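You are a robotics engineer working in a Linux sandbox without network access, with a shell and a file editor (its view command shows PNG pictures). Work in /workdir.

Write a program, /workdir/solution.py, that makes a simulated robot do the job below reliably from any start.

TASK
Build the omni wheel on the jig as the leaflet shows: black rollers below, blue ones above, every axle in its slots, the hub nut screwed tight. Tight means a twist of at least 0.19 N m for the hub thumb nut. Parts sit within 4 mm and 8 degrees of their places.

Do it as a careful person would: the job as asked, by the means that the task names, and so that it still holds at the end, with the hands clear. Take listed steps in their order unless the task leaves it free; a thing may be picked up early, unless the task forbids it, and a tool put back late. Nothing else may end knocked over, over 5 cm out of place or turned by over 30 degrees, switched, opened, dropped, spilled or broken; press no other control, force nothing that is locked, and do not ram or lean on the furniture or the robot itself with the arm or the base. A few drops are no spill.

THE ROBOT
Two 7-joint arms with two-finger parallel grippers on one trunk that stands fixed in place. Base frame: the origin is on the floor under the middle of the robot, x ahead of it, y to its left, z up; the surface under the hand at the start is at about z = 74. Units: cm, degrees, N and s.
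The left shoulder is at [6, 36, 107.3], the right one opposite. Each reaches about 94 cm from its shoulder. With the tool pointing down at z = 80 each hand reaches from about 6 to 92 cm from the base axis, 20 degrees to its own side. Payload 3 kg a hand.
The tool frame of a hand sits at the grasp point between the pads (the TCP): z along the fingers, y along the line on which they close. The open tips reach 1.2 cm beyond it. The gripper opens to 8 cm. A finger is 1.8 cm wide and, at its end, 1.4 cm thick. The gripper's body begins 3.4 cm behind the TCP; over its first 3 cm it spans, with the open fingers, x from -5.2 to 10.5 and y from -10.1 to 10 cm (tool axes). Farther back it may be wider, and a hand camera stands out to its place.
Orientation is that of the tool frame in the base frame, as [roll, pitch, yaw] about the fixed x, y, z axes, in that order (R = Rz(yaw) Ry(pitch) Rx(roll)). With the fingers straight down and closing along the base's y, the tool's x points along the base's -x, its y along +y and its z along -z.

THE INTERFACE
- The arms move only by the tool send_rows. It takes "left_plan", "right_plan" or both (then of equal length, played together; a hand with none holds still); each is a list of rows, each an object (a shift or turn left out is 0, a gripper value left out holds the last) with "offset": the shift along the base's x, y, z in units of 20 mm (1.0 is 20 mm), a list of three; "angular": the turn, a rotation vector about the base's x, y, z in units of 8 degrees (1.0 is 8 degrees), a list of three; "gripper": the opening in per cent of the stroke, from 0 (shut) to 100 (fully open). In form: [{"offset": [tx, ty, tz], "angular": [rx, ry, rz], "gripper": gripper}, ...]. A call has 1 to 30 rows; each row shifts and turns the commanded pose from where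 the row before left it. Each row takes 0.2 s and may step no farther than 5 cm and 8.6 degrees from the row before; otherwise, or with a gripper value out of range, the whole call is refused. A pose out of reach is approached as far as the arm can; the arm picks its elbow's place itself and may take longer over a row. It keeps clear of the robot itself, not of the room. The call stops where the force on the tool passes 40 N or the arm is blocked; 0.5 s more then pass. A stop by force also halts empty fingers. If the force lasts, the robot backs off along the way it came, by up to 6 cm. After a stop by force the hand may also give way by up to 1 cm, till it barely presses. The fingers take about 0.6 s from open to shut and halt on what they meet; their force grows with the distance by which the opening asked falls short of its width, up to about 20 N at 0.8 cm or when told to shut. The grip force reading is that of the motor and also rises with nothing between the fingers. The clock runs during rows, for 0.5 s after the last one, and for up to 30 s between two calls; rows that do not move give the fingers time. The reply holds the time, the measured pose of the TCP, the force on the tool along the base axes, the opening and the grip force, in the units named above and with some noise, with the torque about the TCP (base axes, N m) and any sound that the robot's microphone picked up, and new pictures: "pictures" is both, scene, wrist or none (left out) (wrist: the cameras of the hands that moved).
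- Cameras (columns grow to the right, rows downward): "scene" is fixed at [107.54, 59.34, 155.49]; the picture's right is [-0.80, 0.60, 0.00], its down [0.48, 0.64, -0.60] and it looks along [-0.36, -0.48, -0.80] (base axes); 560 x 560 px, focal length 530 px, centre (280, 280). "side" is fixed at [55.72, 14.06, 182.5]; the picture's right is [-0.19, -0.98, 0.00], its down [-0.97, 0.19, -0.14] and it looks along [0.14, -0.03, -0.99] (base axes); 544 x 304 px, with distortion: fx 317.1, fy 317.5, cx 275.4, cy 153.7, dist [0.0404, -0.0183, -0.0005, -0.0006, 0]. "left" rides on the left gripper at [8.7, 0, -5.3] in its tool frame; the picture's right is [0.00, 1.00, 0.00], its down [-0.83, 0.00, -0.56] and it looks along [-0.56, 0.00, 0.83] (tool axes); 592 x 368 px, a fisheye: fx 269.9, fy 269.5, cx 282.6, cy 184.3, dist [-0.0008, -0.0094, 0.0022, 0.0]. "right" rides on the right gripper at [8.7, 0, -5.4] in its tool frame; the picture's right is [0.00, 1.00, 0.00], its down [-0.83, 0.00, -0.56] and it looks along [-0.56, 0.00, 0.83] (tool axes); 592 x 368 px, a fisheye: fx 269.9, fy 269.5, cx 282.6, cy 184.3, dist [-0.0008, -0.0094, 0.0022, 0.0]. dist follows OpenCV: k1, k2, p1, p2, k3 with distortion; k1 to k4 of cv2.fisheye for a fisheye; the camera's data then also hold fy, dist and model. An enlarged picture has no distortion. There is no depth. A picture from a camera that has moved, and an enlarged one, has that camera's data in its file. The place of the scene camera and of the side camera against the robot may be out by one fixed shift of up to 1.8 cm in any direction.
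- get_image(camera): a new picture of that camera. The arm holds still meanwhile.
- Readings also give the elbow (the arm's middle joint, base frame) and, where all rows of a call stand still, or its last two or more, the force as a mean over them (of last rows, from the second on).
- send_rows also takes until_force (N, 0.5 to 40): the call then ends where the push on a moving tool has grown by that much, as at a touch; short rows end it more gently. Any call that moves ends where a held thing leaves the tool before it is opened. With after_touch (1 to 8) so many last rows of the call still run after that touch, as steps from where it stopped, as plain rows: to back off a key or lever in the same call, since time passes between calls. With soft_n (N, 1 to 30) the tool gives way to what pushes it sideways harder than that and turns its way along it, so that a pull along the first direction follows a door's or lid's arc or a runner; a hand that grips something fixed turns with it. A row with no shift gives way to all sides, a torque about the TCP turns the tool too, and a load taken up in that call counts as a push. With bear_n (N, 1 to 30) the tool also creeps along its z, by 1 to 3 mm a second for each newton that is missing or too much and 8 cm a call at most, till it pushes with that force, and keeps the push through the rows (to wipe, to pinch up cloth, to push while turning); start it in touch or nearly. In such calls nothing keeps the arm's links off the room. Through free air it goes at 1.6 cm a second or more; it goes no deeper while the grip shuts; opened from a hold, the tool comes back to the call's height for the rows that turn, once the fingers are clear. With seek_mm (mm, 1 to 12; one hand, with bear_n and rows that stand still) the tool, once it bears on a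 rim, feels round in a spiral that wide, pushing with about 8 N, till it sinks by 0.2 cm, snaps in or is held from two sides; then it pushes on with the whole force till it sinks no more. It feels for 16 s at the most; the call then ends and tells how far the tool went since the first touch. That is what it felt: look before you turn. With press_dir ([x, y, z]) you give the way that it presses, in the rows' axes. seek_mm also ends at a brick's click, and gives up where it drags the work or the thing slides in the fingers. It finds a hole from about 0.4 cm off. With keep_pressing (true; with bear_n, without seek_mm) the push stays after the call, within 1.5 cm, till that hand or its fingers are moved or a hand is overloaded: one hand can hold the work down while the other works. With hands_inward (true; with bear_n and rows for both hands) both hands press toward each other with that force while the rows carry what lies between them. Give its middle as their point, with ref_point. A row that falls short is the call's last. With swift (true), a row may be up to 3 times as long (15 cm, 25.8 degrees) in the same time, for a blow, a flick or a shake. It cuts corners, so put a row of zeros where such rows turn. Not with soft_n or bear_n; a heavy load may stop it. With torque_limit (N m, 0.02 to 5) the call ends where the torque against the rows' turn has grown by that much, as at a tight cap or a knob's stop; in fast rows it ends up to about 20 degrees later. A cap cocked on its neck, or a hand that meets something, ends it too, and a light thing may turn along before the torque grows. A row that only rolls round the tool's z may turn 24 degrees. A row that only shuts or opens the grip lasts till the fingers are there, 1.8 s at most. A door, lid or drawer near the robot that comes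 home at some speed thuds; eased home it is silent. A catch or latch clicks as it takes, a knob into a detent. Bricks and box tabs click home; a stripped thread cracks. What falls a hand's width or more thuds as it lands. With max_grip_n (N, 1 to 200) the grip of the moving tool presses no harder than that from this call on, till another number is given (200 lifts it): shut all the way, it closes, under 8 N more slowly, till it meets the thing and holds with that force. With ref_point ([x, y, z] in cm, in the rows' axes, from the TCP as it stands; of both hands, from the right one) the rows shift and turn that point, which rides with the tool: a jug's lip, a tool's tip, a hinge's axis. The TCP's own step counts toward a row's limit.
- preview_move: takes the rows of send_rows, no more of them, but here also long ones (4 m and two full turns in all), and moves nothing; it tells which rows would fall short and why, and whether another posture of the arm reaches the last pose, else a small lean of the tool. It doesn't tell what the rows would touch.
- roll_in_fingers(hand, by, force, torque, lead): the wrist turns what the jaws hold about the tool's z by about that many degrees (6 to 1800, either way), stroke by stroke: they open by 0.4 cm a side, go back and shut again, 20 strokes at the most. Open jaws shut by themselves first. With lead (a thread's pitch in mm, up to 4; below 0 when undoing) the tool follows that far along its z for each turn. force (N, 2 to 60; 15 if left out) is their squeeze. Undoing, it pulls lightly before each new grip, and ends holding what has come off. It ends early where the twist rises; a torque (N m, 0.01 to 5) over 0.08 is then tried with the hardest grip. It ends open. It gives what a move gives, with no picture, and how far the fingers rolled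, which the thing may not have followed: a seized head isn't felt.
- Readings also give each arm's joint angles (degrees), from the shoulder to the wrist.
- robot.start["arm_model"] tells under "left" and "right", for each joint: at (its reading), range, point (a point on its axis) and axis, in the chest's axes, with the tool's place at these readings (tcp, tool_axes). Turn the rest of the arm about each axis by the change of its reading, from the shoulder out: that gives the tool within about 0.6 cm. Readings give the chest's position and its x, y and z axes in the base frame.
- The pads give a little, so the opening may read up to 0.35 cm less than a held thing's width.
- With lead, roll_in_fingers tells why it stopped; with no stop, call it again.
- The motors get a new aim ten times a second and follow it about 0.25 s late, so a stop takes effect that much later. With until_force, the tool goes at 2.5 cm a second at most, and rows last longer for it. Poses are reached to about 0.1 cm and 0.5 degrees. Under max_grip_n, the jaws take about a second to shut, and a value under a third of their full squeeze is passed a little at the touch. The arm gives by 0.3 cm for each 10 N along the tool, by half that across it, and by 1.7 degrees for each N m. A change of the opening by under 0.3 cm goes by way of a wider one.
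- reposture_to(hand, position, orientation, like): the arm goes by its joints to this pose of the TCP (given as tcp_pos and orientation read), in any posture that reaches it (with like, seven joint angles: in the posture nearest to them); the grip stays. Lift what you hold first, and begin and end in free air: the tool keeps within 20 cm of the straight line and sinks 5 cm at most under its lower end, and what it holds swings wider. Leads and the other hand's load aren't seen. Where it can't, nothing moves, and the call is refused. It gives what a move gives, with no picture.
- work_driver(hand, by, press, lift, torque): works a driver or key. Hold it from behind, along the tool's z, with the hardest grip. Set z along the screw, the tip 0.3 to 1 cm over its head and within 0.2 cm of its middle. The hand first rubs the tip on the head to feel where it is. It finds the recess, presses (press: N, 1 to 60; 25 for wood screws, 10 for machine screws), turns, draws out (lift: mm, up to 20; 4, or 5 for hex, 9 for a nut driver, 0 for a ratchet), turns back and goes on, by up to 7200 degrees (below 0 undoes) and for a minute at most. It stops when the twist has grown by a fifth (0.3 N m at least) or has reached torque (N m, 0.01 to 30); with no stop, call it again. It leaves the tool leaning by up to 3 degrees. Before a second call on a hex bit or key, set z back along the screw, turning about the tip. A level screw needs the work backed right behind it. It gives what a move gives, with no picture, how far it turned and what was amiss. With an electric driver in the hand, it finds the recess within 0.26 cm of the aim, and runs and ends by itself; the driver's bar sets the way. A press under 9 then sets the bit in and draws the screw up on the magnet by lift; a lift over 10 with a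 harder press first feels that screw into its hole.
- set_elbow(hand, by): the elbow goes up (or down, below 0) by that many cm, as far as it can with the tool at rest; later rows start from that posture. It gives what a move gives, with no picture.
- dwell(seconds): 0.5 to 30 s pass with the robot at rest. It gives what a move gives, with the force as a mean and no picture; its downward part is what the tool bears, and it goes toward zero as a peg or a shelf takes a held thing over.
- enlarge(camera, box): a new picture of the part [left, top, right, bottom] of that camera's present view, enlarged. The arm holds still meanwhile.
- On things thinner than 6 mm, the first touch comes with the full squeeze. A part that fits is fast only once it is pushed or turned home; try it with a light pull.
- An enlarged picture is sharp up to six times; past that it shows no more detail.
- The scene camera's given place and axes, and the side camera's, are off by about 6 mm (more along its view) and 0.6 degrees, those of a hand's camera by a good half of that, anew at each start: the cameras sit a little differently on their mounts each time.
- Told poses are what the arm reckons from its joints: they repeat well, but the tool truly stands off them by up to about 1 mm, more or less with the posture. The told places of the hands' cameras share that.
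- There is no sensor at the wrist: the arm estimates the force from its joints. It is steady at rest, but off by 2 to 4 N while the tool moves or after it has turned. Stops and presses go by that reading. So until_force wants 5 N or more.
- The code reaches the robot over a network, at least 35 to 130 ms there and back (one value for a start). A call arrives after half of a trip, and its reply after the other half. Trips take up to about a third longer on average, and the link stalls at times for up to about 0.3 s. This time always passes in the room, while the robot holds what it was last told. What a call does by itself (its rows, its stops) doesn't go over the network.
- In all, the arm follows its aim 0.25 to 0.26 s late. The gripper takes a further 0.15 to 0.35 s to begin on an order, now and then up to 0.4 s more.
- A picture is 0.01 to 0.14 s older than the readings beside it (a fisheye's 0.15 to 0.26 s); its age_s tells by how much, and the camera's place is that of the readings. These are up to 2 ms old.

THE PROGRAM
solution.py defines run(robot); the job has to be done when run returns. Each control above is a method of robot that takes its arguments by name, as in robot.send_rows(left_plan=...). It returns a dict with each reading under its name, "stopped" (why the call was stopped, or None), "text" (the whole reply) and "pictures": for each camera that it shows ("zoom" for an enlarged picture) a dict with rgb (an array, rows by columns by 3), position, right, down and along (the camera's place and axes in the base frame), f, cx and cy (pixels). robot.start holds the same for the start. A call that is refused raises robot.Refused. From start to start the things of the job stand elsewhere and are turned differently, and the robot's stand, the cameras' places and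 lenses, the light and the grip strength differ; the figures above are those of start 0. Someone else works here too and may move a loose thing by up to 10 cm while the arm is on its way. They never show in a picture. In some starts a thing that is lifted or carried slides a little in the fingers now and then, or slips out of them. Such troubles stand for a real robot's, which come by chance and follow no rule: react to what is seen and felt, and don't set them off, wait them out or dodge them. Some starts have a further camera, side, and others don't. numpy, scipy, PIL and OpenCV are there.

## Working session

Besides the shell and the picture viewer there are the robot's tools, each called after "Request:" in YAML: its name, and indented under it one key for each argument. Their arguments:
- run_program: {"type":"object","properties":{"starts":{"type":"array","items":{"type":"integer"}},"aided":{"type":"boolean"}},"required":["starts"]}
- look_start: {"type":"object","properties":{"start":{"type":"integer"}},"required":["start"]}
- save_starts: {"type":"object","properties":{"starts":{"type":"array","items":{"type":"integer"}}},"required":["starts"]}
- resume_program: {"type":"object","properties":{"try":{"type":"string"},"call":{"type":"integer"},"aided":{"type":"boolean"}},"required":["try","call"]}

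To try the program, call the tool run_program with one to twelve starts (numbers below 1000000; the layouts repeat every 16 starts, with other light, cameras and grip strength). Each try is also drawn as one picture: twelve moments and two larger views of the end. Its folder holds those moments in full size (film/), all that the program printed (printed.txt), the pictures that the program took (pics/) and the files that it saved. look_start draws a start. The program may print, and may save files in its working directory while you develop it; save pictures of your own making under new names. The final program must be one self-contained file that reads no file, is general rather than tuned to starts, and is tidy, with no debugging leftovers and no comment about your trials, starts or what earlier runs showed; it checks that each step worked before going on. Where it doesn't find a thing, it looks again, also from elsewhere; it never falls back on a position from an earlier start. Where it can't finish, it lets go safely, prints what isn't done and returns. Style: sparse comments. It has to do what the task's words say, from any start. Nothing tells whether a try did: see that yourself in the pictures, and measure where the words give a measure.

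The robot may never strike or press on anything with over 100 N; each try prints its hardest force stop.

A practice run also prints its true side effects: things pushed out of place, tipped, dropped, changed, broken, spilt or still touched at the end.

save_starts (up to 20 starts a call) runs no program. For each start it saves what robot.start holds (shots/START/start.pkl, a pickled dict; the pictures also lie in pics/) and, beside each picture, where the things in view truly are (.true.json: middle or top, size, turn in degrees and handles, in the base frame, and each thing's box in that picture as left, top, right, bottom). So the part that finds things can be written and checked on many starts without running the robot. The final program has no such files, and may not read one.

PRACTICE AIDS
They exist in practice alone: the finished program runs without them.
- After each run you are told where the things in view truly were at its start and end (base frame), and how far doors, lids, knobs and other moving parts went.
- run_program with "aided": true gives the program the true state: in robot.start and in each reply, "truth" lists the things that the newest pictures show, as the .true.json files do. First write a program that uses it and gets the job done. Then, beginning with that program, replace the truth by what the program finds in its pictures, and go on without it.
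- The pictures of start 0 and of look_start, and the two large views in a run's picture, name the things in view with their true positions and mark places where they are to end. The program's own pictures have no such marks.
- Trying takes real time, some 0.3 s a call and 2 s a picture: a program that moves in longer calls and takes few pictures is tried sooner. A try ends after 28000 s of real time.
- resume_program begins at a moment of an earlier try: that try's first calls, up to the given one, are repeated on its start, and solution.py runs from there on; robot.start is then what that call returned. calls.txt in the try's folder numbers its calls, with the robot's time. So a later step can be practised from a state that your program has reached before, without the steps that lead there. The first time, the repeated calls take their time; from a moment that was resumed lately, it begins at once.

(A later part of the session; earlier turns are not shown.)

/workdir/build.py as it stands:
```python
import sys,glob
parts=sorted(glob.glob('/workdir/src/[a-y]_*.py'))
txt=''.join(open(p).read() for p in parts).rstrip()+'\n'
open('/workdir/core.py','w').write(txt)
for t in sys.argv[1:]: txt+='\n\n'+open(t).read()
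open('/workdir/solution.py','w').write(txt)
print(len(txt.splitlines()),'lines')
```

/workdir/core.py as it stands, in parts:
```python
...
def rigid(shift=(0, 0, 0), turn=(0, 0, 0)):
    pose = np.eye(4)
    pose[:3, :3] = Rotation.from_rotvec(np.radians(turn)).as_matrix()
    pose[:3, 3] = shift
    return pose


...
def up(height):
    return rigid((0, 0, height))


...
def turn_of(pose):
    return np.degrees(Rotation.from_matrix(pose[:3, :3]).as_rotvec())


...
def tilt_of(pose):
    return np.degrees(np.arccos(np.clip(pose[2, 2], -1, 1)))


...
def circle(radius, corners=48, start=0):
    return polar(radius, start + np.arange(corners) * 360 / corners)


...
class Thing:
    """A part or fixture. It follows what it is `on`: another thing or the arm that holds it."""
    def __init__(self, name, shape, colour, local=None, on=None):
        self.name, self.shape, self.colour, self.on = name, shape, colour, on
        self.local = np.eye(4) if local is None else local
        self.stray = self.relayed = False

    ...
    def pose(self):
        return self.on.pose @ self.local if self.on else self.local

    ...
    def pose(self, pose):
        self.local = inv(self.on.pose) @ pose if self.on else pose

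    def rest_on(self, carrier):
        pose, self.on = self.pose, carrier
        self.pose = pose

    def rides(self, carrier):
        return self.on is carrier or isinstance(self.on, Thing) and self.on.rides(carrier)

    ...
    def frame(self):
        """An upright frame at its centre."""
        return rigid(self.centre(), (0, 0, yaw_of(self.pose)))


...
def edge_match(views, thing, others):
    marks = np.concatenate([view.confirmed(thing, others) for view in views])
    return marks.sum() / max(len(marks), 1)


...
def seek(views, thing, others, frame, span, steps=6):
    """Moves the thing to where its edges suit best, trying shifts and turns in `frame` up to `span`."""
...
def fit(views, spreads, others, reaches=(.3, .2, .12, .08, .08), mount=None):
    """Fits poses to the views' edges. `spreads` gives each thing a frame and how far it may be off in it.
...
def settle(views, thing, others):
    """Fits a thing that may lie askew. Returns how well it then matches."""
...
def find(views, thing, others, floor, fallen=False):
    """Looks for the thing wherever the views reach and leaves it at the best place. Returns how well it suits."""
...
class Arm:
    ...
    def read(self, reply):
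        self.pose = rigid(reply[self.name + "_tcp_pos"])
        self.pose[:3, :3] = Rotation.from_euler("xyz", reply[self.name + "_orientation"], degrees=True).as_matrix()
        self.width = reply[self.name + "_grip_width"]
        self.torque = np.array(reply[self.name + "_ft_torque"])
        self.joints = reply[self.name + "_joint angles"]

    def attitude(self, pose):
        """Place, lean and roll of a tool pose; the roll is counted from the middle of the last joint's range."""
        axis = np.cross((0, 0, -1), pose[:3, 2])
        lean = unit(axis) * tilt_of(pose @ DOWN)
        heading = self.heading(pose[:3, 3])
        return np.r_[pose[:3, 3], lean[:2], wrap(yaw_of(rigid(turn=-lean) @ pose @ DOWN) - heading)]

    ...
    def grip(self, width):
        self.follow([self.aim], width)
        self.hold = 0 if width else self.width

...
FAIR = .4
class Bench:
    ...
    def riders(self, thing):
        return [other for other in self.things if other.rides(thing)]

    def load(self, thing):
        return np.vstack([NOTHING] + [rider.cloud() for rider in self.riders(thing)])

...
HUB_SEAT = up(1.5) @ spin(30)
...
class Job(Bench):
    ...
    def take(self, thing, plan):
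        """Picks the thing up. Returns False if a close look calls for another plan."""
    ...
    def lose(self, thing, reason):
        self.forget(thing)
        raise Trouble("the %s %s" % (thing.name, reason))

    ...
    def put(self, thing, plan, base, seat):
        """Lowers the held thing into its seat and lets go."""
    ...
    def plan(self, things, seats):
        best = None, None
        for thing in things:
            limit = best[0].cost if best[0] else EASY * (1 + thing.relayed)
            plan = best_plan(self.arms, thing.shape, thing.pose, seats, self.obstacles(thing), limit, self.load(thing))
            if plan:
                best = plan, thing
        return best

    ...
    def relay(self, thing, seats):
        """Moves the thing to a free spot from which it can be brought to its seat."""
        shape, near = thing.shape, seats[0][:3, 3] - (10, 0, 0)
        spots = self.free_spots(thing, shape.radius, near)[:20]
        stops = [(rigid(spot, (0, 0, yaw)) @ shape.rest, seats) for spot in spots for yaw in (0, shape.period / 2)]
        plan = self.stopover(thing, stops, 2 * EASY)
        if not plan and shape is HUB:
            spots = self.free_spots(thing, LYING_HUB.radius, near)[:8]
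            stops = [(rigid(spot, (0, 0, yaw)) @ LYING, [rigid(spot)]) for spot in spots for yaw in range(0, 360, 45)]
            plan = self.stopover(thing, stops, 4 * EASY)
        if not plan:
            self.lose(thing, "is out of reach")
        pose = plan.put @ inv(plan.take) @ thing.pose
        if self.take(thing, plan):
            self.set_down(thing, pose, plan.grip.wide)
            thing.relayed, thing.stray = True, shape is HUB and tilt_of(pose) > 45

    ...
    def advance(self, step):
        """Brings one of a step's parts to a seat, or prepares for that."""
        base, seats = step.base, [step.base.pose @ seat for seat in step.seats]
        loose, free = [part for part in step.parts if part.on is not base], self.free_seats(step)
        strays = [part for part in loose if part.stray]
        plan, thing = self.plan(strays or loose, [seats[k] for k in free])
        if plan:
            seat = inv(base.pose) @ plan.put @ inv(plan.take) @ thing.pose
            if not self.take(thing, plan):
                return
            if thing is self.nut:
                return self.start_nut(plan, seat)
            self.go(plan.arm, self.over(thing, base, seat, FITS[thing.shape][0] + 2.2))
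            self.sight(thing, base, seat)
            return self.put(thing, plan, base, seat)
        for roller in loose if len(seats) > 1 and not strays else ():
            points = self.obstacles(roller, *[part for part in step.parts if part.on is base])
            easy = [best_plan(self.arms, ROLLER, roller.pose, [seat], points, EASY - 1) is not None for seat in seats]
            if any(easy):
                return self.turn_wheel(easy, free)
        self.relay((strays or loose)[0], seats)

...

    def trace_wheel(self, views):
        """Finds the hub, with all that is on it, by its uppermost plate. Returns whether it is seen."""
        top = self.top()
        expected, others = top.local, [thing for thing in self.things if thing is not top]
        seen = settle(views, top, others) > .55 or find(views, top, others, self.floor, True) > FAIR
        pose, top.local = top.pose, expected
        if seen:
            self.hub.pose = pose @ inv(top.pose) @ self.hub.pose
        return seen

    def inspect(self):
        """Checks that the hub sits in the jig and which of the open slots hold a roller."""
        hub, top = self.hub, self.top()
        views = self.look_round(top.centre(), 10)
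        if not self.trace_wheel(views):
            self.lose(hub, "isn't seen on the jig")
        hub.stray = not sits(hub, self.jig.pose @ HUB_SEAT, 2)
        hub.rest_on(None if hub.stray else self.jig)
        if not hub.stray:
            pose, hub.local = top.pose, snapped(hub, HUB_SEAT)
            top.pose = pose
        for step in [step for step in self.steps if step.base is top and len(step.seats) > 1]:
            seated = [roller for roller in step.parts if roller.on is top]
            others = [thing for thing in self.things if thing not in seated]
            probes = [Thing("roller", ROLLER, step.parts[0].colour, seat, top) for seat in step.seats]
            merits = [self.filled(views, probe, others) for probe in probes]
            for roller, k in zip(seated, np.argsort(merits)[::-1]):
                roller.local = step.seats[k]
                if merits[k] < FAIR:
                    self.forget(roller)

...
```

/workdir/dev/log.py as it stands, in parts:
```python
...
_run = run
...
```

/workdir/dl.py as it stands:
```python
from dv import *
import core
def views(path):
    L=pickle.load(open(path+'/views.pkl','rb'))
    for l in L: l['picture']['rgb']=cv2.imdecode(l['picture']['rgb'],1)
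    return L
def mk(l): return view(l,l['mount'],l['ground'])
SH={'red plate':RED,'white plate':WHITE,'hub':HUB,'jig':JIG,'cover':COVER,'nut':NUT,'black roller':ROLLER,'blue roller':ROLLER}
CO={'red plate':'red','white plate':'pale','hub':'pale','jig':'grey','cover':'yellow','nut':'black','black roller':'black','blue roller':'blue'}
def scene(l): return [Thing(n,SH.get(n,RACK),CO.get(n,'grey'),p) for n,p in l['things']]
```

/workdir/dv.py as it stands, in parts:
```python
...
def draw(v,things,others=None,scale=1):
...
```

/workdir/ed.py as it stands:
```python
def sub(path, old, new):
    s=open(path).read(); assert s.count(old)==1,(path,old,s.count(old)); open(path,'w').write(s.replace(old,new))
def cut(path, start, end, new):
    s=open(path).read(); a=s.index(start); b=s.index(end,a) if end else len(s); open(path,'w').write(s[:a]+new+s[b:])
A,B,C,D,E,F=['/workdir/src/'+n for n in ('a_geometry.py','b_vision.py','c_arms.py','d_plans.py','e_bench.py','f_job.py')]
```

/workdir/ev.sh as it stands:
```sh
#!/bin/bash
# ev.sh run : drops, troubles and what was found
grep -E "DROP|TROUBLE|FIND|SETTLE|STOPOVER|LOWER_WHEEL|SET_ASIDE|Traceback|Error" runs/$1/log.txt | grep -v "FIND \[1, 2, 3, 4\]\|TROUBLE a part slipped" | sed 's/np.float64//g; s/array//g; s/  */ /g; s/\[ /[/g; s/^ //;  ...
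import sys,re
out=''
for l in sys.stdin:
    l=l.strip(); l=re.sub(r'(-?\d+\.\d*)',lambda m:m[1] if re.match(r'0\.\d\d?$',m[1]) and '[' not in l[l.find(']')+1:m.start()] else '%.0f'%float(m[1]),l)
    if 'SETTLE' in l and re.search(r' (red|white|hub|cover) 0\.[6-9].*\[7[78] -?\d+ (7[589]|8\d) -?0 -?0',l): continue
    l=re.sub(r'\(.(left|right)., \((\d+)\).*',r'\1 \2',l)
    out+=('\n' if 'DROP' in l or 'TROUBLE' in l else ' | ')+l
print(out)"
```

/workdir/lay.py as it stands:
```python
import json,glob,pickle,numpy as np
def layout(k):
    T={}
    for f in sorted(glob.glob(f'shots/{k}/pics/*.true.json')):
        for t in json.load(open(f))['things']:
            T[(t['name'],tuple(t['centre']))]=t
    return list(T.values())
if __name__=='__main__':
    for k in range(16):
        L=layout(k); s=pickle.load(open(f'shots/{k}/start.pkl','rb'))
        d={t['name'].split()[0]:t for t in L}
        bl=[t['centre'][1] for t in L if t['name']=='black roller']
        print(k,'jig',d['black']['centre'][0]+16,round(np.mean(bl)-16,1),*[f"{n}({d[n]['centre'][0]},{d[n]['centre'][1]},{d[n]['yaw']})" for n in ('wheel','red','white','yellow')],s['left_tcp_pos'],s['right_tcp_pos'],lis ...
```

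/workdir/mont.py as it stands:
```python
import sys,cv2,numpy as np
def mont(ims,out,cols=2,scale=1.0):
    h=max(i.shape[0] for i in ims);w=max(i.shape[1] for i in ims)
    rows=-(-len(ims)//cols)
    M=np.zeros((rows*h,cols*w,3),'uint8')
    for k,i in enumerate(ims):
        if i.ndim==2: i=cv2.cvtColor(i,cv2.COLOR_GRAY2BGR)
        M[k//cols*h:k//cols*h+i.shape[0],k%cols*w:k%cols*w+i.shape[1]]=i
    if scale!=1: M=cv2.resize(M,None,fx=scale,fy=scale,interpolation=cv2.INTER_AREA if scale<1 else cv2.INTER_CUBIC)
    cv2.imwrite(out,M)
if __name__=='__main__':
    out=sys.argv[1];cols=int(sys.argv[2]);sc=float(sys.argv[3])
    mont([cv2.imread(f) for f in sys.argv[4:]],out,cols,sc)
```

```bash
cd /workdir && grep -n -B22 -A25 "DROP wheel" runs/022_start71/log.txt | tail -50 | sed 's/np.float64//g; s/array//g; s/  */ /g' | cut -c1-220
```

```text
749- 403 920.9 follow left 6 None {'until_force': 8} err [ 0.02 -0.06 0.03] [ 0.01 0.18 -0.07] w 2.18 F [-0.4 0.6 -0.6] T [-0.02 -0.17 0.08] j3 16.4
750- 404 920.9 locate 130 white plate match 0.94 moved [-0. -0.02 -0.04] [-0.03 0.2 -0.04] at [78.03 13.97 78.96 0.02 0.21 27.85]
751- 404 920.9 held 130 blue roller match 0.9 moved [-0. -0.01 0.03] [ 0.05 -0.11 -0.07] at [75.05 19.57 81.15 0.02 0.05 27.75]
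752- 404 920.9 RESULT blue roller [0.06 0.14 0.18]
753- 405 922.9 follow left 1 3.1 {} err [ 0.03 -0.06 0.02] [ 0.01 0.18 -0.07] w 3.08 F [-0.6 0.2 0. ] T [ 0.03 -0.17 0.07] j3 16.4
754- 406 925.2 follow left 8 None {} err [-0. -0.03 0.01] [ 0.01 0.18 -0.07] w 3.08 F [-0.3 -0.8 0.2] T [ 0.07 -0.11 -0.17] j3 17.1
755- 407 925.2 locate 131 white plate match 0.96 moved [ 0.03 0.01 -0.06] [-0.22 0.13 0.01] at [78.06 13.97 78.94 -0.18 0.18 27.86]
756- 407 925.2 locate 131 blue roller match 1.0 moved [ 0.02 -0.04 0.03] [-0.05 0.09 0.12] at [75.09 19.6 81.01 -0.26 0.27 27.98]
757- 407 925.2 SITS put blue roller [0.04 0.03 0.16]
758- 407 925.2 SNAP 407
759- 407 925.2 plan None None cpu 0.34
760- 407 925.2 TURN_WHEEL
761- 407 925.2 route left [78. 14. 87. -0. 0.1 -0.5] h 87.04 cpu 0.03
762- 408 931.6 follow left 19 4 {} err [-0.03 -0.05 0.02] [-0.09 -0.05 0.13] w 3.98 F [-3.6 1.6 0.7] T [-0.27 -0.42 -0.19] j3 32.3
763- 409 931.6 locate 132 hub match 0.89 moved [ 0.01 -0.09 0.01] [-0. -0.02 1.67] at [ 78.02 13.95 75.35 -0.11 -0.04 -150.76]
764- 410 933.4 follow left 5 None {} err [ 0.02 -0. 0.02] [-0.08 -0.03 -0.14] w 3.98 F [-3.3 0.6 0. ] T [-0.02 -0.53 -0.25] j3 31.5
765- 411 935.2 follow left 6 None {'until_force': 12} err [-0.01 -0.04 0.02] [-0.08 -0.03 -0.14] w 3.98 F [1.1 0.8 0.3] T [-0.17 0.26 0.14] j3 30.5
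766- 412 936.4 follow left 1 0 {} err [-0.01 -0.04 0.02] [-0.08 -0.03 0.36] w 2.36 F [1.3 1. 0.9] T [-0.2 0.36 0.11] j3 30.4
767- 413 938.4 follow left 7 None {} err [ 0.01 -0.03 -0.09] [-0.08 -0.03 0.36] w 2.36 F [-0.2 0.5 -6.8] T [-0.25 0.07 -0.05] j3 30.9
768- 414 938.4 locate 133 jig match 0.0 moved [0. 0. 0.] [0. 0. 0.] at [ 78.02 13.95 74. 0. 0. 179.93]
769- 414 938.4 held 133 hub match 0.8 moved [-0.01 0.05 0.02] [0.09 0.04 0.08] at [ 78.01 14. 77.26 -0.13 0.09 -150.67]
770- 415 939.7 follow left 2 None {} err [-0. -0.07 0.01] [-0.05 0.06 -0.1 ] w 2.36 F [-0.8 -0.4 -5.5] T [-0.19 -0.12 -0.07] j3 30.8
771: 416 944.3 DROP wheel at [78.04 13.82 85.23]
772- 417 945.5 TROUBLE a part slipped from the left hand
773- 417 945.5 SNAP 417
774- 417 945.5 RECOVER
775- 418 946.3 follow left 1 0 {} err [ 0. 0. -0.01] [-0. -0. 0.] w 0.0 F [-1.4 1.2 0.4] T [-0.25 0.1 -0.01] j3 44.4
776- 419 948.3 follow left 7 None {} err [-0.02 0.07 -0.03] [0. 0. 0.] w 0.0 F [-2.2 1.3 0.5] T [-0.28 -0.06 -0.15] j3 45.3
777- 419 948.3 INSPECT
778- 419 948.3 route left [73.9 11.2 96.8 0. -0. 97.9] h 96.83 cpu 0.06
779- 421 956.3 follow left 34 8 {} err [0.05 0.07 0.03] [0.03 0.14 0.23] w 7.99 F [ 2.3 -0.1 -0.2] T [-0.04 0.44 0.31] j3 21.1
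780- 422 956.3 route left [76.2 18.3 96.8 -0. -0. -8. ] h 96.85 cpu 0.04
781- 423 960.7 follow left 18 8 {} err [ 0. -0.1 -0.05] [ 0.08 -0.18 0.13] w 7.99 F [ 0. -0.4 0.8] T [-0.02 0.05 0.03] j3 36.3
782- 424 960.7 SETTLE [134, 135] white plate 0.18 edge 0.18 col 0.56 [ 77.6 15.28 80.25 0.77 0.56 -80.22] cpu 7.64
783- 424 960.7 FIND [134, 135] white plate 0.09 edge 0.21 col 0.61 [79.14 16.1 73.75 16.55 -7.78 24.54] cpu 35.96
784- 424 960.7 TROUBLE the hub isn't seen on the jig
785- 424 960.7 SNAP 424
786- 424 960.7 RECOVER
787- 424 960.7 INSPECT
788- 424 960.7 route left [73.9 11.2 96.8 0. -0. 97.9] h 96.83 cpu 0.04
789- 425 995.0 follow left 18 8 {} err [ 0.06 0.04 -0.03] [0. 0. 0.03] w 7.99 F [ 2.5 1.4 -0.2] T [-0.12 0.54 0.27] j3 20.6
790- 426 995.0 route left [76.2 18.3 96.8 -0. -0. -8. ] h 96.83 cpu 0.04
791- 427 999.5 follow left 18 8 {} err [-0.03 0.04 -0. ] [-0.05 -0.13 0.03] w 7.99 F [-1.2 0. -0.2] T [-0.11 0. -0.13] j3 35.8
792- 428 999.5 SETTLE [136, 137] white plate 0.2 edge 0.2 col 0.68 [ 77.47 15.5 79.7 -35.84 -4.3 -76.86] cpu 6.29
793- 428 999.5 FIND [136, 137] white plate 0.09 edge 0.17 col 0.53 [93. 18.55 74.93 11.34 35.33 29.04] cpu 34.23
794- 428 999.5 TROUBLE the hub isn't seen on the jig
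795- 428 999.5 SNAP 428
796- 428 999.5 RECOVER
```

```bash
cd /workdir && cat > off.py <<'EOF'
# offline helper: load a snapshot and the views of a run
import pickle, core, cv2, numpy as np, time
from core import *
from dl import views, mk
from dv import draw
np.set_printoptions(precision=2, suppress=True, linewidth=200)
def restore(path):
    class Loader(pickle.Unpickler):
        def persistent_load(s, n): return None if n in ('robot', 'none') else getattr(core, n)
    return Loader(open(path, 'rb')).load()
def p6(p): return np.r_[p[:3, 3], turn_of(p)].round(2)
EOF
cat > t.py <<'EOF'
from off import *
for run,st,ids in (('022_start71',417,(134,135)),('022_start73',383,(118,119))):
    job=restore(f'runs/{run}/state_{st}.pkl'); L=views('runs/'+run); V=[mk(L[i-1]) for i in ids]
    hub,top=job.hub,job.top(); hub.rest_on(None)
    print(p6(hub.pose),p6(job.jig.pose),top.name)
    mouth=job.jig.pose@up(2.8)
    t0=time.time(); res=[]
    for way in circle(30,10):
        hub.pose=rigid(mouth[:3,3],(*way,0))
        others=[t for t in job.things if t is not top]
        probe=Thing('p',top.shape,top.colour,top.pose)
        others=[t for t in job.things if not (t is hub or t.rides(hub))]
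        seek(V,probe,others,hub.pose,(.5,.5,.5,9,9,30),2)
        fit(V,{probe:(probe.frame(),(1,1,1,10,10,10))},others)
        res.append((edge_match(V,probe,others),probe.pose))
        print(way,res[-1][0],p6(probe.pose),time.time()-t0)
EOF
export OMP_NUM_THREADS=1; python3 t.py
```

```text
[ 78.1   13.87  77.55   0.36  -0.25 107.02] [ 78.02  13.95  74.     0.     0.   179.93] white plate
[30.  0.] 0.15580975 [  78.44   12.54   79.48    5.33   30.59 -163.64] 1.7611501216888428
[24.27 17.63] 0.14573324 [  79.3    13.18   80.07  -23.84   25.9  -149.44] 3.0430908203125
[ 9.27 28.53] 0.14360239 [ 79.49  13.    80.49  28.47  -2.3  147.8 ] 4.302242279052734
[-9.27 28.53] 0.17448762 [  78.82   14.39   79.8   -37.93  -16.15 -159.4 ] 5.520878791809082
[-24.27  17.63] 0.23190099 [  77.83   15.31   79.68  -15.04  -45.27 -158.97] 6.72552490234375
[-30.   0.] 0.30844027 [  77.96   15.32   79.65   -5.56  -46.53 -157.64] 7.970750331878662
[-24.27 -17.63] 0.22423834 [  78.16   15.68   79.59    6.    -34.14 -159.07] 9.22987699508667
[ -9.27 -28.53] 0.16322038 [  77.21   15.4    80.21   22.62  -25.39 -151.  ] 10.511042833328247
[  9.27 -28.53] 0.15685408 [  76.51   13.61   79.47   43.71   -1.42 -171.1 ] 11.766363143920898
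[ 24.27 -17.63] 0.12108833 [  77.46   11.36   80.08   30.61   39.19 -146.44] 12.974259853363037
[ 77.93   4.01  77.54   0.17   0.3  170.13] [  77.91    4.05   74.     -0.     -0.   -179.71] white plate
[30.  0.] 0.17237477 [ 76.92   3.2   79.78   7.86 -22.75  99.24] 1.2752933502197266
[24.27 17.63] 0.17396139 [ 77.72   3.32  79.99  17.9  -13.14 125.23] 2.5257112979888916
[ 9.27 28.53] 0.16272664 [ 78.75   4.61  79.9   22.8    6.58 135.01] 3.7531473636627197
[-9.27 28.53] 0.17167194 [ 78.39   4.76  79.91  25.84  12.18 148.77] 4.993473291397095
[-24.27  17.63] 0.16716084 [ 78.03   5.24  79.72  14.07  23.06 148.89] 6.275089740753174
[-30.   0.] 0.18677992 [ 76.84   4.63  79.95 -17.95  20.26 138.24] 7.5785863399505615
[-24.27 -17.63] 0.32725045 [ 76.82   4.5   79.76 -39.01   5.61 129.15] 8.905522108078003
[ -9.27 -28.53] 0.3542873 [ 76.75   4.53  79.75 -40.61   3.24 129.9 ] 10.380659818649292
[  9.27 -28.53] 0.22193901 [ 76.57   4.73  79.73 -29.28 -10.49 136.28] 12.045317649841309
[ 24.27 -17.63] 0.15843646 [ 77.25   2.37  79.37 -11.12 -38.84 127.74] 14.20366382598877
```

```bash
cd /workdir && cat > t.py <<'EOF'
from off import *
ims=[]
for run,st,ids,pp in (('022_start71',417,(134,135),[77.96,15.32,79.65,-5.56,-46.53,-157.64]),('022_start73',383,(118,119),[76.75,4.53,79.75,-40.61,3.24,129.9])):
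    job=restore(f'runs/{run}/state_{st}.pkl'); L=views('runs/'+run); V=[mk(L[i-1]) for i in ids]
    hub,top=job.hub,job.top(); hub.rest_on(None)
    probe=Thing('p',top.shape,top.colour,rigid(pp[:3],pp[3:]))
    others=[t for t in job.things if not (t is hub or t.rides(hub))]
    for k in range(4):
        fit(V,{probe:(probe.frame(),(1,1,1,10,10,10))},others)
        print(edge_match(V,probe,others),p6(probe.pose),tilt_of(probe.pose), (probe.pose@up(-3.5))[:3,3])
    ims.append(np.hstack([draw(v,[probe],others) for v in V]))
cv2.imwrite('v/a.jpg',np.vstack(ims)); print(ims[0].shape)
EOF
export OMP_NUM_THREADS=1; python3 t.py
```

```text
0.4286101 [  77.97   15.36   79.68   -5.58  -45.89 -158.38] 32.258917507346005 [78.   13.49 76.72]
0.7184903 [  77.96   15.45   79.77   -6.11  -44.33 -159.11] 31.150133320319647 [77.96 13.64 76.77]
0.76746625 [  77.96   15.47   79.79   -6.02  -43.88 -159.19] 30.832053862016803 [77.96 13.68 76.78]
0.7664324 [  77.96   15.47   79.79   -6.02  -43.88 -159.19] 30.82992416447735 [77.96 13.68 76.78]
0.6372361 [ 76.68   4.57  79.87 -38.76   2.87 130.63] 30.6933465829458 [78.27  3.76 76.86]
0.7722085 [ 76.65   4.57  79.9  -37.99   2.85 130.89] 30.068378740414058 [78.21  3.78 76.88]
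0.77429974 [ 76.64   4.57  79.91 -37.96   2.86 130.9 ] 30.042847900878947 [78.21  3.78 76.88]
0.77339727 [ 76.64   4.57  79.91 -37.96   2.86 130.9 ] 30.041636985691422 [78.21  3.78 76.88]
(592, 1184, 3)
```

View /workdir/v/a.jpg

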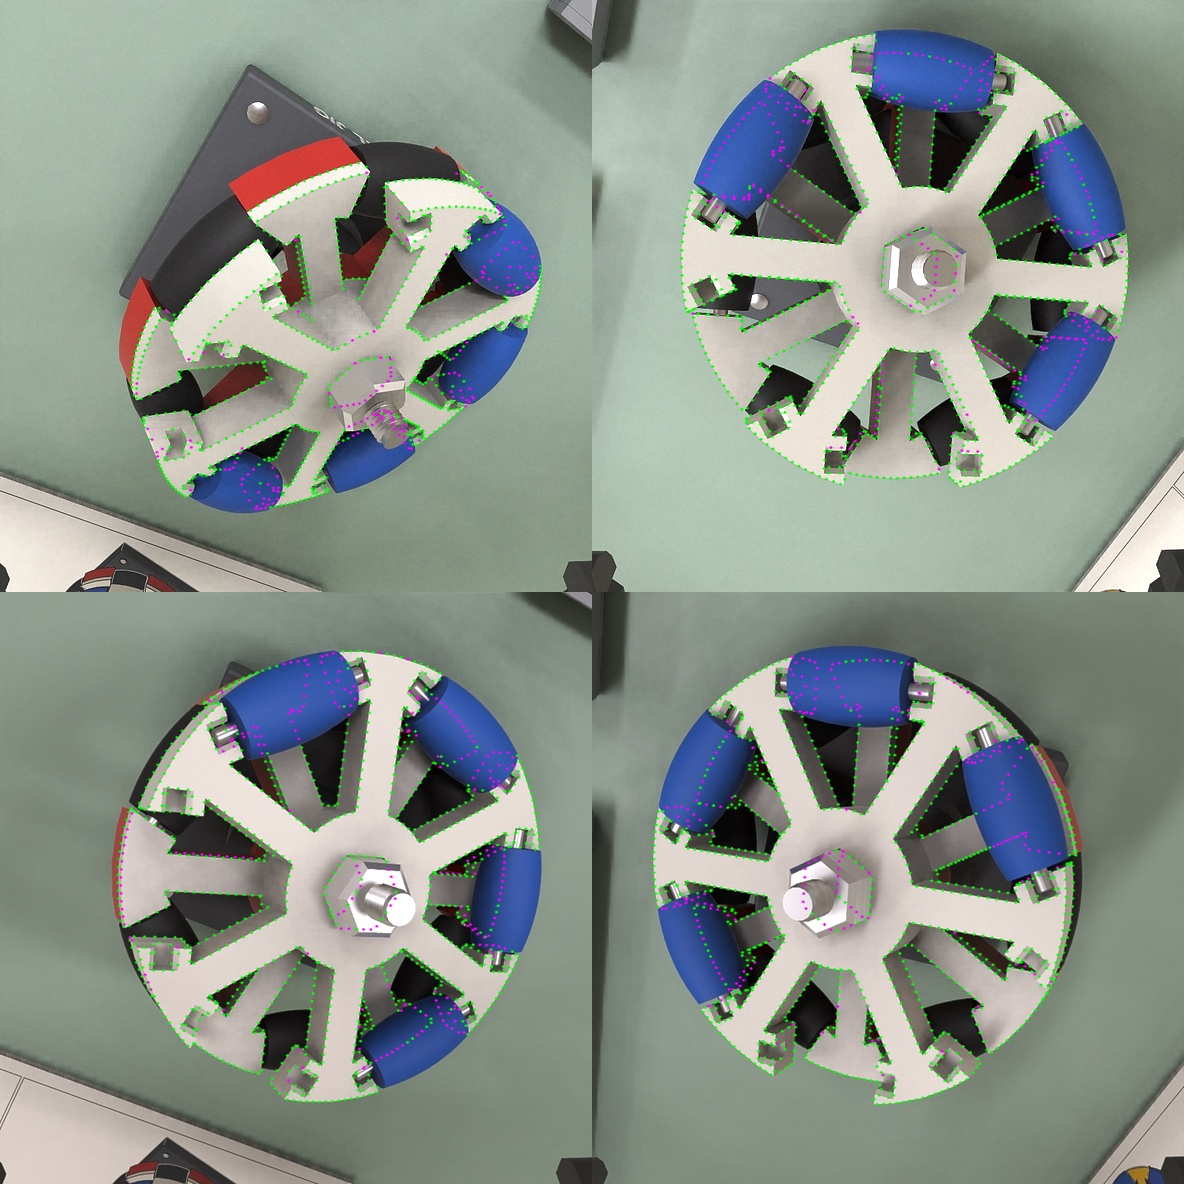

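```bash
cd /workdir && python3 - <<'EOF'
from ed import *
cut(F,'    def trace_wheel(self, views):','    def inspect(self):','''    def trace_wheel(self, views):
        """Finds the hub, with all that is on it, by its uppermost plate. Returns whether it is seen."""
        hub, top = self.hub, self.top()
        expected, inner, others = top.local, inv(hub.pose) @ top.pose, [thing for thing in self.things if thing is not top]
        toppled = [self.jig.pose @ rigid((0, 0, 2.8), (*lean, 0)) for lean in circle(30, 12)]
        feet, best = [hub.pose] + toppled, (settle(views, top, others), top.pose)
        for foot in feet:
            if best[0] < .6:
                top.pose = foot @ inner
                seek(views, top, others, foot, (.5, .5, 1, 9, 9, 30), 4)
                for _ in range(3):
                    fit(views, {top: (top.frame(), (1, 1, 1, 10, 10, 10))}, others)
                best = max(best, (edge_match(views, top, others), top.pose), key=lambda found: found[0])
        match, top.pose = best
        seen = match > .5 or find(views, top, others, self.floor, True) > FAIR
        pose, top.local = top.pose, expected
        if seen:
            hub.pose = pose @ inv(inner)
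        return seen

''')
sub(F,'EASY * (1 + thing.relayed)\n','EASY * (4 if self.riders(thing) else 1 + thing.relayed)\n')
sub(F,'''        if not plan:
            self.lose(thing, "is out of reach")
''','''        if not plan:
            thing.hemmed = True
            self.lose(thing, "is out of reach")
''')
sub(F,'''        strays = [part for part in loose if part.stray]
''','''        loose = [part for part in loose if not part.hemmed] or loose
        strays = [part for part in loose if part.stray]
''')
sub(A,'self.stray = self.relayed = False','self.stray = self.relayed = self.hemmed = False')
EOF
python3 build.py
cat > t.py <<'EOF'
from off import *
for run,st,ids in (('022_start71',417,(134,135)),('022_start73',383,(118,119)),('022_start71',417,(134,)),('022_start73',383,(119,)),('022_start64',None,(67,))):
    import glob
    if st is None: st=min(int(p.split('_')[-1][:-4]) for p in glob.glob(f'runs/{run}/state_*.pkl') if int(p.split('_')[-1][:-4])>=201)
    job=restore(f'runs/{run}/state_{st}.pkl'); L=views('runs/'+run); V=[mk(L[i-1]) for i in ids]
    hub,top=job.hub,job.top(); hub.rest_on(None)
    t0=time.time(); print(run,st,p6(hub.pose),job.trace_wheel(V),p6(hub.pose),tilt_of(hub.pose),edge_match(V,top,job.things),time.time()-t0)
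    hub.stray=True
    p,t=job.plan([hub],[job.jig.pose@HUB_SEAT])
    print(p and (p.cost,p.arm.name,p.grip.cost,p.arm.attitude(p.take@p.grip.pose),p.arm.attitude(p.put@p.grip.pose)))
EOF
export OMP_NUM_THREADS=1; python3 t.py
```

```text
1562 lines
022_start71 417 [ 78.1   13.87  77.55   0.36  -0.25 107.02] True [  77.94   13.71   76.65   -5.78  -43.7  -159.51] 30.642105517680132 0.87003565 8.808847665786743
(np.float64(2.3907052668709046), 'left', 0.8, array([ 77.94,  17.63,  83.28, -30.64,   0.01, -15.61]), array([78.02, 13.95, 83.2 , -0.  , -0.  ,  1.97]))
022_start73 383 [ 77.93   4.01  77.54   0.17   0.3  170.13] True [  78.19    3.78   76.71   36.4   -24.47 -161.54] 30.189830180077525 0.81603515 11.754966020584106
(np.float64(2.41786381792777), 'left', 0.8, array([ 74.75,   5.56,  83.37, -13.88, -26.81,  -8.04]), array([77.91,  4.05, 83.2 , -0.  , -0.  ,  9.26]))
022_start71 417 [ 78.1   13.87  77.55   0.36  -0.25 107.02] True [  77.92   13.7    76.66   -5.92  -43.75 -159.44] 30.70004820338336 0.8930409 4.151843547821045
(np.float64(2.3934300497628107), 'left', 0.8, array([ 77.93,  17.63,  83.28, -30.7 ,   0.08, -15.56]), array([78.02, 13.95, 83.2 , -0.  , -0.  ,  1.97]))
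022_start73 383 [ 77.93   4.01  77.54   0.17   0.3  170.13] True [  78.17    3.84   76.73   36.42  -23.66 -161.61] 29.89911192168772 0.9173873 5.072007417678833
(np.float64(2.4031818139664334), 'left', 0.8, array([ 74.73,   5.55,  83.4 , -13.32, -26.77,  -8.  ]), array([77.91,  4.05, 83.2 , -0.  , -0.  ,  9.26]))
022_start64 201 [ 78.12   8.9   77.52  -0.12  -0.08 -49.99] False [ 78.12   8.9   77.52  -0.12  -0.08 -49.99] 0.13587816879593678 0.08436567 32.22534537315369
(np.float64(0.07381702441352822), 'left', 0.0, array([ 78.11,   8.91,  83.52,  -0.13,  -0.02, -14.4 ]), array([78.07,  8.96, 81.5 , -0.  ,  0.01,  5.57]))
```

```bash
cd /workdir && grep -A32 "DROP wheel" runs/022_start64/log.txt | head -48 | sed 's/np.float64//g; s/array//g; s/  */ /g' | cut -c1-200; python3 mont.py v/a.jpg 2 1 runs/022_start64/o067_settle.jpg runs/022_start64/o068_*.jpg
```

```text
 200 418.3 DROP wheel at [78.06 8.91 83.52]
 201 419.4 SHORT time_s: 419.4 | left_tcp_pos: [78.06, 8.91, 83.52] | left_orientation: [179.6, 0.3, 40.1] | left_force: [4.1, 1.6, 1.2] | left_mean force: [4.24, 1.61, 1.45] | left_ft_torque: [-0.13,
 201 419.4 follow left 21 None {} err [ 0.05 -0.04 0.06] [-0.16 -0.01 39.96] w 2.62 F [4.1 1.6 1.2] T [-0.13 0.23 0.06] j3 42.5
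 201 419.4 TROUBLE the wheel was stopped as it was turned
 201 419.4 SNAP 201
 201 419.4 RECOVER
 202 420.2 follow left 1 0 {} err [-0.01 -0.01 0. ] [ 0. 0. -0.] w 2.62 F [4. 1.8 1.3] T [-0.13 0.25 0.07] j3 42.5
 202 420.2 LOWER_WHEEL
 203 420.2 SETTLE [67] red plate 0.31 edge 0.31 col 0.9 [ 78.13 8.86 77.78 -2.38 8.26 -35.28] cpu 3.47
 203 420.2 FIND [67] red plate 0.06 edge 0.15 col 0.54 [78.32 8.68 74.93 11.7 12.91 41.08] cpu 17.38
 204 442.8 follow left 5 None {} err [-0.03 0.04 -0.01] [ 0.12 -0.19 -0.1 ] w 2.34 F [ 0.5 1.6 -0.3] T [ 0. 0.2 -0.09] j3 41.2
 205 444.1 STOP send_rows stopped in row 4 (left hand): the force on the tool changed by as much as was asked; the commanded pose now lies on the row's line, as far along as the tool got
 205 444.1 follow left 8 None {'until_force': 10} err [0.05 0.03 2.2 ] [ 0.07 -0.27 -0.1 ] w 2.34 F [-0.3 1.5 -1. ] T [-0.25 -0.1 -0.01] j3 41.0
 206 445.2 follow left 1 3.24 {} err [0.01 0. 0.01] [ 0.08 0.53 -0. ] w 3.24 F [ 0.3 1.2 -1. ] T [-0.23 0.08 0.05] j3 41.0
 207 447.2 follow left 7 None {} err [-0.02 0.01 -0.01] [ 0.08 0.53 -0. ] w 3.24 F [ 0.5 0. -1.5] T [-0.19 -0.12 -0.04] j3 41.7
 207 447.2 INSPECT
 207 447.2 route left [74. 6.4 94.8 0. -0. 97.9] h 94.78 cpu 0.05
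 208 453.6 follow left 29 8 {} err [ 0.04 0.01 -0.06] [-0.17 -0.1 -0.03] w 8.0 F [-1.8 -3.6 -3.1] T [ 0.58 -0.33 -0.15] j3 23.6
 209 453.6 route left [76.5 13.5 94.8 -0. -0. -7.9] h 94.78 cpu 0.04
 210 457.9 follow left 18 8 {} err [-0.01 -0.02 -0.01] [ 0. -0. 0.07] w 8.0 F [-0.5 -0.1 -0.4] T [-0.09 -0.18 0. ] j3 38.4
 211 457.9 SETTLE [68, 69] red plate 0.77 edge 0.77 col 0.98 [ 78.01 8.96 77.64 -0.12 0.09 -30.3 ] cpu 7.42
 211 457.9 SITS inspect hub [ 0.13 -0.02 0.18]
 211 457.9 SITS filled roller [ 0.02 -0.03 0.56]
 211 457.9 FILLED 0.0 0.21 0.0
 211 457.9 SITS filled roller [ 0.04 -0.07 0.38]
 211 457.9 FILLED 0.61 0.71 0.87
 211 457.9 SITS filled roller [0.05 0.01 0.28]
 211 457.9 FILLED 0.65 0.76 0.86
 211 457.9 SITS filled roller [ 0.09 -0.02 0.18]
 211 457.9 FILLED 0.64 0.68 0.94
 211 457.9 SITS filled roller [ 0.02 -0.02 0.6 ]
 211 457.9 FILLED 0.7 0.76 0.93
 211 457.9 SITS filled roller [ 0.04 -0.07 2.24]
```

View /workdir/v/a.jpg

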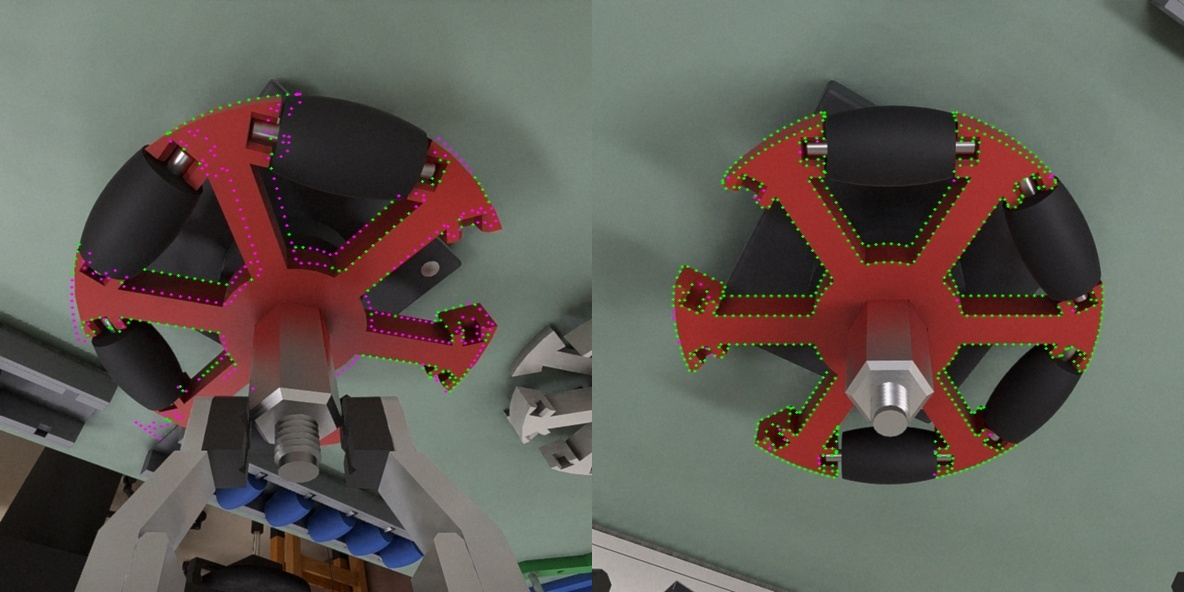

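```bash
cd /workdir && python3 - <<'EOF'
from ed import *
sub(F,'''        feet, best = [hub.pose] + toppled, (settle(views, top, others), top.pose)
        for foot in feet:
''','''        best = settle(views, top, others), top.pose
        for foot in [hub.pose, self.jig.pose @ up(2.2), *toppled]:
''')
EOF
python3 build.py; export OMP_NUM_THREADS=1; python3 t.py | grep ^022
cat > dev/res.py <<'EOF'
def main(robot):
    job = restore(STATE, robot)
    for t in job.things + [job.hub, job.nut, job.cover, job.white, job.red] + sum(job.rollers, []):
        if not hasattr(t, 'hemmed'): t.hemmed = False
    for arm in job.arms: arm.read(robot.start); arm.aim = arm.pose
    job.survey = job.recover
    globals()['Job'] = lambda robot: job
    _run(robot)
EOF
cat > t2.py <<'EOF'
STATE='/workdir/runs/022_start71/state_417.pkl'
EOF
python3 build.py dev/log.py dev/res.py t2.py; sed -n 415,420p runs/022_start71/calls.txt | cut -c1-200
```

```text
1562 lines
022_start71 417 [ 78.1   13.87  77.55   0.36  -0.25 107.02] True [  77.94   13.71   76.65   -5.78  -43.7  -159.51] 30.642105517680132 0.87003565 21.0008647441864
022_start73 383 [ 77.93   4.01  77.54   0.17   0.3  170.13] True [  78.19    3.78   76.71   36.4   -24.47 -161.54] 30.189830180077525 0.81603515 24.792405128479004
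022_start71 417 [ 78.1   13.87  77.55   0.36  -0.25 107.02] True [  77.92   13.7    76.66   -5.92  -43.75 -159.44] 30.70004820338336 0.8930409 9.255515575408936
022_start73 383 [ 77.93   4.01  77.54   0.17   0.3  170.13] True [  78.17    3.84   76.73   36.42  -23.66 -161.61] 29.89911192168772 0.9173873 11.342175960540771
022_start64 201 [ 78.12   8.9   77.52  -0.12  -0.08 -49.99] True [  78.13    8.97   75.47   -0.27    0.69 -153.1 ] 0.5380439732129545 0.88247126 7.78728985786438
1682 lines
415 939.7 s send_rows
416 944.3 s send_rows
417 945.5 s send_rows
418 946.3 s send_rows
419 948.3 s send_rows
420 955.0 s send_rows
```

Request:
resume_program:
  try: "022_start71"
  call: 417

```text
start 71: the program ran to its end; ended at 1407 s after 203 calls; force stops 0; side effects: none; picture: runs/023_start71/film.png
truly, at the start (base frame, cm): wheel hub middle [66.4, -25.9, 78.3], turned -10.0 degrees; red spoke plate middle [78.2, 31.5, 74.7], turned 37.0 degrees; white spoke plate middle [81.0, -2.3, 75.2], turned 58.0 degrees; yellow cover plate middle [74.4, 53.2, 74.7], turned -178.0 degrees; black roller middle [62.0, 41.6, 75.6], turned -90.0 degrees; black roller middle [62.0, 37.0, 75.6], turned -90.0 degrees; black roller middle [62.0, 32.4, 75.6], turned -90.0 degrees; black roller middle [62.0, 27.8, 75.6], turned -90.0 degrees; black roller middle [62.0, 23.2, 75.6], turned -90.0 degrees; black roller middle [62.0, 18.6, 75.6], turned -90.0 degrees; blue roller middle [62.0, 9.6, 75.6], turned -90.0 degrees; blue roller middle [62.0, 5.0, 75.6], turned -90.0 degrees; blue roller middle [62.0, 0.4, 75.6], turned -90.0 degrees; blue roller middle [62.0, -4.2, 75.6], turned -90.0 degrees; blue roller middle [62.0, -8.8, 75.6], turned -90.0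 degrees; blue roller middle [62.0, -13.4, 75.6], turned -90.0 degrees
truly, at the end (base frame, cm): wheel hub middle [78.0, 14.0, 79.7], turned 89.0 degrees; red spoke plate middle [78.0, 14.0, 78.3], turned 28.0 degrees; white spoke plate middle [78.0, 14.0, 80.2], turned -92.0 degrees; yellow cover plate middle [78.0, 14.0, 82.2], turned 150.0 degrees; black roller middle [77.9, 7.6, 78.5], turned -92.0 degrees; black roller middle [72.6, 17.4, 78.5], turned -32.0 degrees; black roller middle [72.4, 11.1, 78.5], turned -152.0 degrees; black roller middle [78.2, 20.4, 78.5], turned 88.0 degrees; black roller middle [83.5, 10.7, 78.5], turned 148.0 degrees; black roller middle [83.6, 17.1, 78.5], turned -152.0 degrees; blue roller middle [81.1, 8.5, 81.0], turned 119.0 degrees; blue roller middle [81.3, 19.5, 81.0], turned 58.0 degrees; blue roller middle [74.9, 19.6, 81.0], turned 119.0 degrees; blue roller middle [84.4, 13.9, 81.0], turned 178.0 degrees; blue roller middle [71.6, 14.1, 81.0], turned 179.0 degrees; blue roller middle [74.7, 8.5, 81.0], turned -121.0 degrees
The wheel is built and its nut is tight.
```

```bash
cd /workdir && ./ev.sh 023_start71 | cut -c1-700; grep -v "  route\|SNAP" runs/023_start71/log.txt | sed -n 1,45p | sed 's/np.float64//g; s/array//g; s/  */ /g' | cut -c1-190
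cat > t2.py <<'EOF'
STATE='/workdir/runs/022_start73/state_383.pkl'
EOF
python3 build.py dev/log.py dev/res.py t2.py
```

```text
 | 424  SETTLE [1, 2] white 0.18 c 0.59 [78 16 80 -12 11 -74 ] | 509  STOPOVER nut ('right', (0.01), 4, ([82, -22, 76, 0 , -0 , -1]), ([74 , -2 , 76, 0 , -0 , 4]))
 417 0.0 RECOVER
 418 946.3 follow left 1 0 {} err [ 0. 0. -0.01] [-0. -0. 0.] w 0.0 F [-1.5 1.3 0.4] T [-0.26 0.08 -0.01] j3 44.4
 419 948.3 follow left 7 None {} err [-0.04 0.07 -0.04] [0. 0. 0.] w 0.0 F [-2.3 1.2 0.6] T [-0.27 -0.06 -0.14] j3 45.3
 419 948.3 INSPECT
 421 956.4 follow left 34 8 {} err [ 0.03 -0.01 0.1 ] [0.06 0.28 0.12] w 7.99 F [2.1 0. 0.1] T [-0.08 0.39 0.33] j3 21.4
 423 960.9 follow left 18 8 {} err [ 0.02 0.06 -0.05] [ 0.25 -0.33 0.22] w 7.99 F [-0.1 0.3 0.6] T [-0.12 0.02 0.08] j3 36.5
 424 960.9 SETTLE [1, 2] white plate 0.18 edge 0.18 col 0.59 [ 77.61 16.33 79.84 -12.4 10.67 -74.4 ] cpu 5.56
 424 960.9 SITS inspect hub [ 0.28 1.16 30.67]
 424 960.9 SITS filled roller [ 0.09 -0.1 0.11]
 424 960.9 FILLED 0.72 0.84 0.85
 424 960.9 SITS filled roller [ 0.1 -0.03 0.24]
 424 960.9 FILLED 0.74 0.83 0.89
 424 960.9 SITS filled roller [ 0.07 -0.05 0.13]
 424 960.9 FILLED 0.76 0.9 0.85
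 424 960.9 SITS filled roller [ 0.02 -0.03 1.38]
 424 960.9 FILLED 0.0 0.21 0.0
 424 960.9 SITS filled roller [0.04 0.03 0.52]
 424 960.9 FILLED 0.0 0.3 0.0
 424 960.9 SITS filled roller [ 0.06 -0.09 0.38]
 424 960.9 FILLED 0.53 0.7 0.76
 424 960.9 plan hub ('left', (2.39), ([ 77.9, 17.6, 83.3, -30.7, 0. , -15.6]), ([78. , 13.9, 83.2, -0. , -0. , 2. ])) cpu 0.11
 425 978.3 follow left 14 4 {} err [-0.04 -0. -0.03] [ 0.03 -0.04 0.08] w 4.0 F [-0.4 1.3 0.9] T [-0.39 0.04 -0.01] j3 47.9
 426 978.3 locate 3 hub match 0.93 moved [0.02 0.08 0.02] [0.91 0.4 0.05] at [ 77.93 13.76 76.67 -6.15 -42.36 -159.68]
 427 980.0 follow left 5 None {} err [ 0.03 0.02 -0. ] [-0.34 -0.18 0.08] w 4.0 F [-0.8 2. 0.8] T [-0.38 0.09 0.14] j3 46.9
 428 981.8 follow left 6 None {'until_force': 12} err [-0.04 -0.04 -0.01] [ 0.1 -0.23 0.08] w 4.0 F [-0.7 -0.6 -1.7] T [-0.01 -0.1 -0.03] j3 45.5
 429 983.0 follow left 1 0 {} err [-0.05 -0.06 0.01] [ 0.19 -0.2 0.08] w 2.36 F [-1.1 -0.6 -1.2] T [ 0.05 -0.14 -0.01] j3 45.4
 430 985.1 follow left 7 None {} err [-0.01 -0.01 -0.08] [0.02 0.02 0.03] w 2.36 F [-1.2 -1.1 -6.8] T [ 0.19 -0.14 -0.01] j3 46.3
 431 988.4 follow left 13 None {} err [-0.05 -0.03 0.03] [ 0.12 0.13 -0.2 ] w 2.36 F [ 0.9 -0.9 -8.1] T [ 0.31 0.04 -0.06] j3 27.3
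 432 988.4 locate 4 jig match 0.56 moved [ 0.02 -0. -0. ] [-0. -0. 0.27] at [ 78.03 13.95 74. 0. -0. -179.8 ]
 432 988.4 held 4 hub match 0.84 moved [0.06 0.03 0.04] [-0.06 -0.34 -0.04] at [ 78.01 13.97 79.37 0.3 0. -150.3 ]
 433 990.5 follow left 6 None {} err [-0.02 0.04 -0.03] [ 0.01 -0.13 0. ] w 2.36 F [ 0.2 -1.7 -7.1] T [ 0.38 -0.02 0. ] j3 26.7
 434 990.5 locate 5 jig match 0.0 moved [0. 0. 0.] [0. 0. 0.] at [ 78.03 13.95 74. -0. -0. -179.8 ]
 434 990.5 held 5 hub match 0.85 moved [0.01 0.03 0.01] [ 0.19 -0.01 0.06] at [ 78.04 14.02 77.68 0.25 0.22 -149.74]
 435 991.8 follow left 2 None {} err [-0.02 -0. -0.02] [ 0.2 -0.14 0.06] w 2.36 F [ 0.6 -3.1 -6.5] T [0.37 0.02 0.09] j3 26.6
 436 994.0 follow left 7 None {'until_force': 14} err [-0.01 0.03 0.07] [ 0.05 0.12 -0.03] w 2.36 F [-0.9 3.6 -3.5] T [ 0.03 -0.12 -0.07] j3 26.1
 437 994.0 locate 6 jig match 0.96 moved [-0.03 0.02 -0.09] [ 0.04 0.05 -0.06] at [ 78.01 13.97 73.91 -0.07 0.06 -179.87]
 437 994.0 held 6 hub match 0.79 moved [-0.04 0.05 -0.04] [ 0.4 0.36 -0.02] at [ 77.97 14.03 75.37 -0.46 0.76 -149.86]
 437 994.0 RESULT hub [ 0.07 -0.04 0.6 ]
 438 995.4 follow left 1 4 {} err [-0.02 -0.06 0.06] [0.05 0.12 0.07] w 3.96 F [-0.4 1.4 -1. ] T [ 0.01 -0.02 -0.19] j3 26.1
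 439 997.6 follow left 8 None {} err [-0.01 0.02 0.03] [0.05 0.12 0.07] w 3.96 F [-1.2 3.2 -0.3] T [-0.17 -0.1 -0.17] j3 26.8
 440 997.6 locate 7 jig match 0.0 moved [0. 0. 0.] [0. 0. 0.] at [ 78.01 13.97 74. -0. -0. -179.87]
 440 997.6 locate 7 hub match 0.86 moved [-0. -0.06 -0.14] [-0.46 -0.05 0.03] at [ 78. 13.91 75.36 -0.1 -0.62 -149.83]
 440 997.6 SITS put hub [ 0.06 -0.14 0.47]
 440 997.6 plan blue roller ('left', (0.41), ([62. , -8.9, 75.9, 0. , 0.1, 83.6]), ([74.9, 8.3, 81.5, -0. , -0.1, 37.3])) cpu 0.08
 441 1002.0 follow left 17 3.1 {} err [ 0.01 -0.09 0.04] [-0.1 -0.05 0. ] w 3.06 F [2.9 0.6 0.9] T [0.13 0.27 0.01] j3 18.2
1682 lines
```

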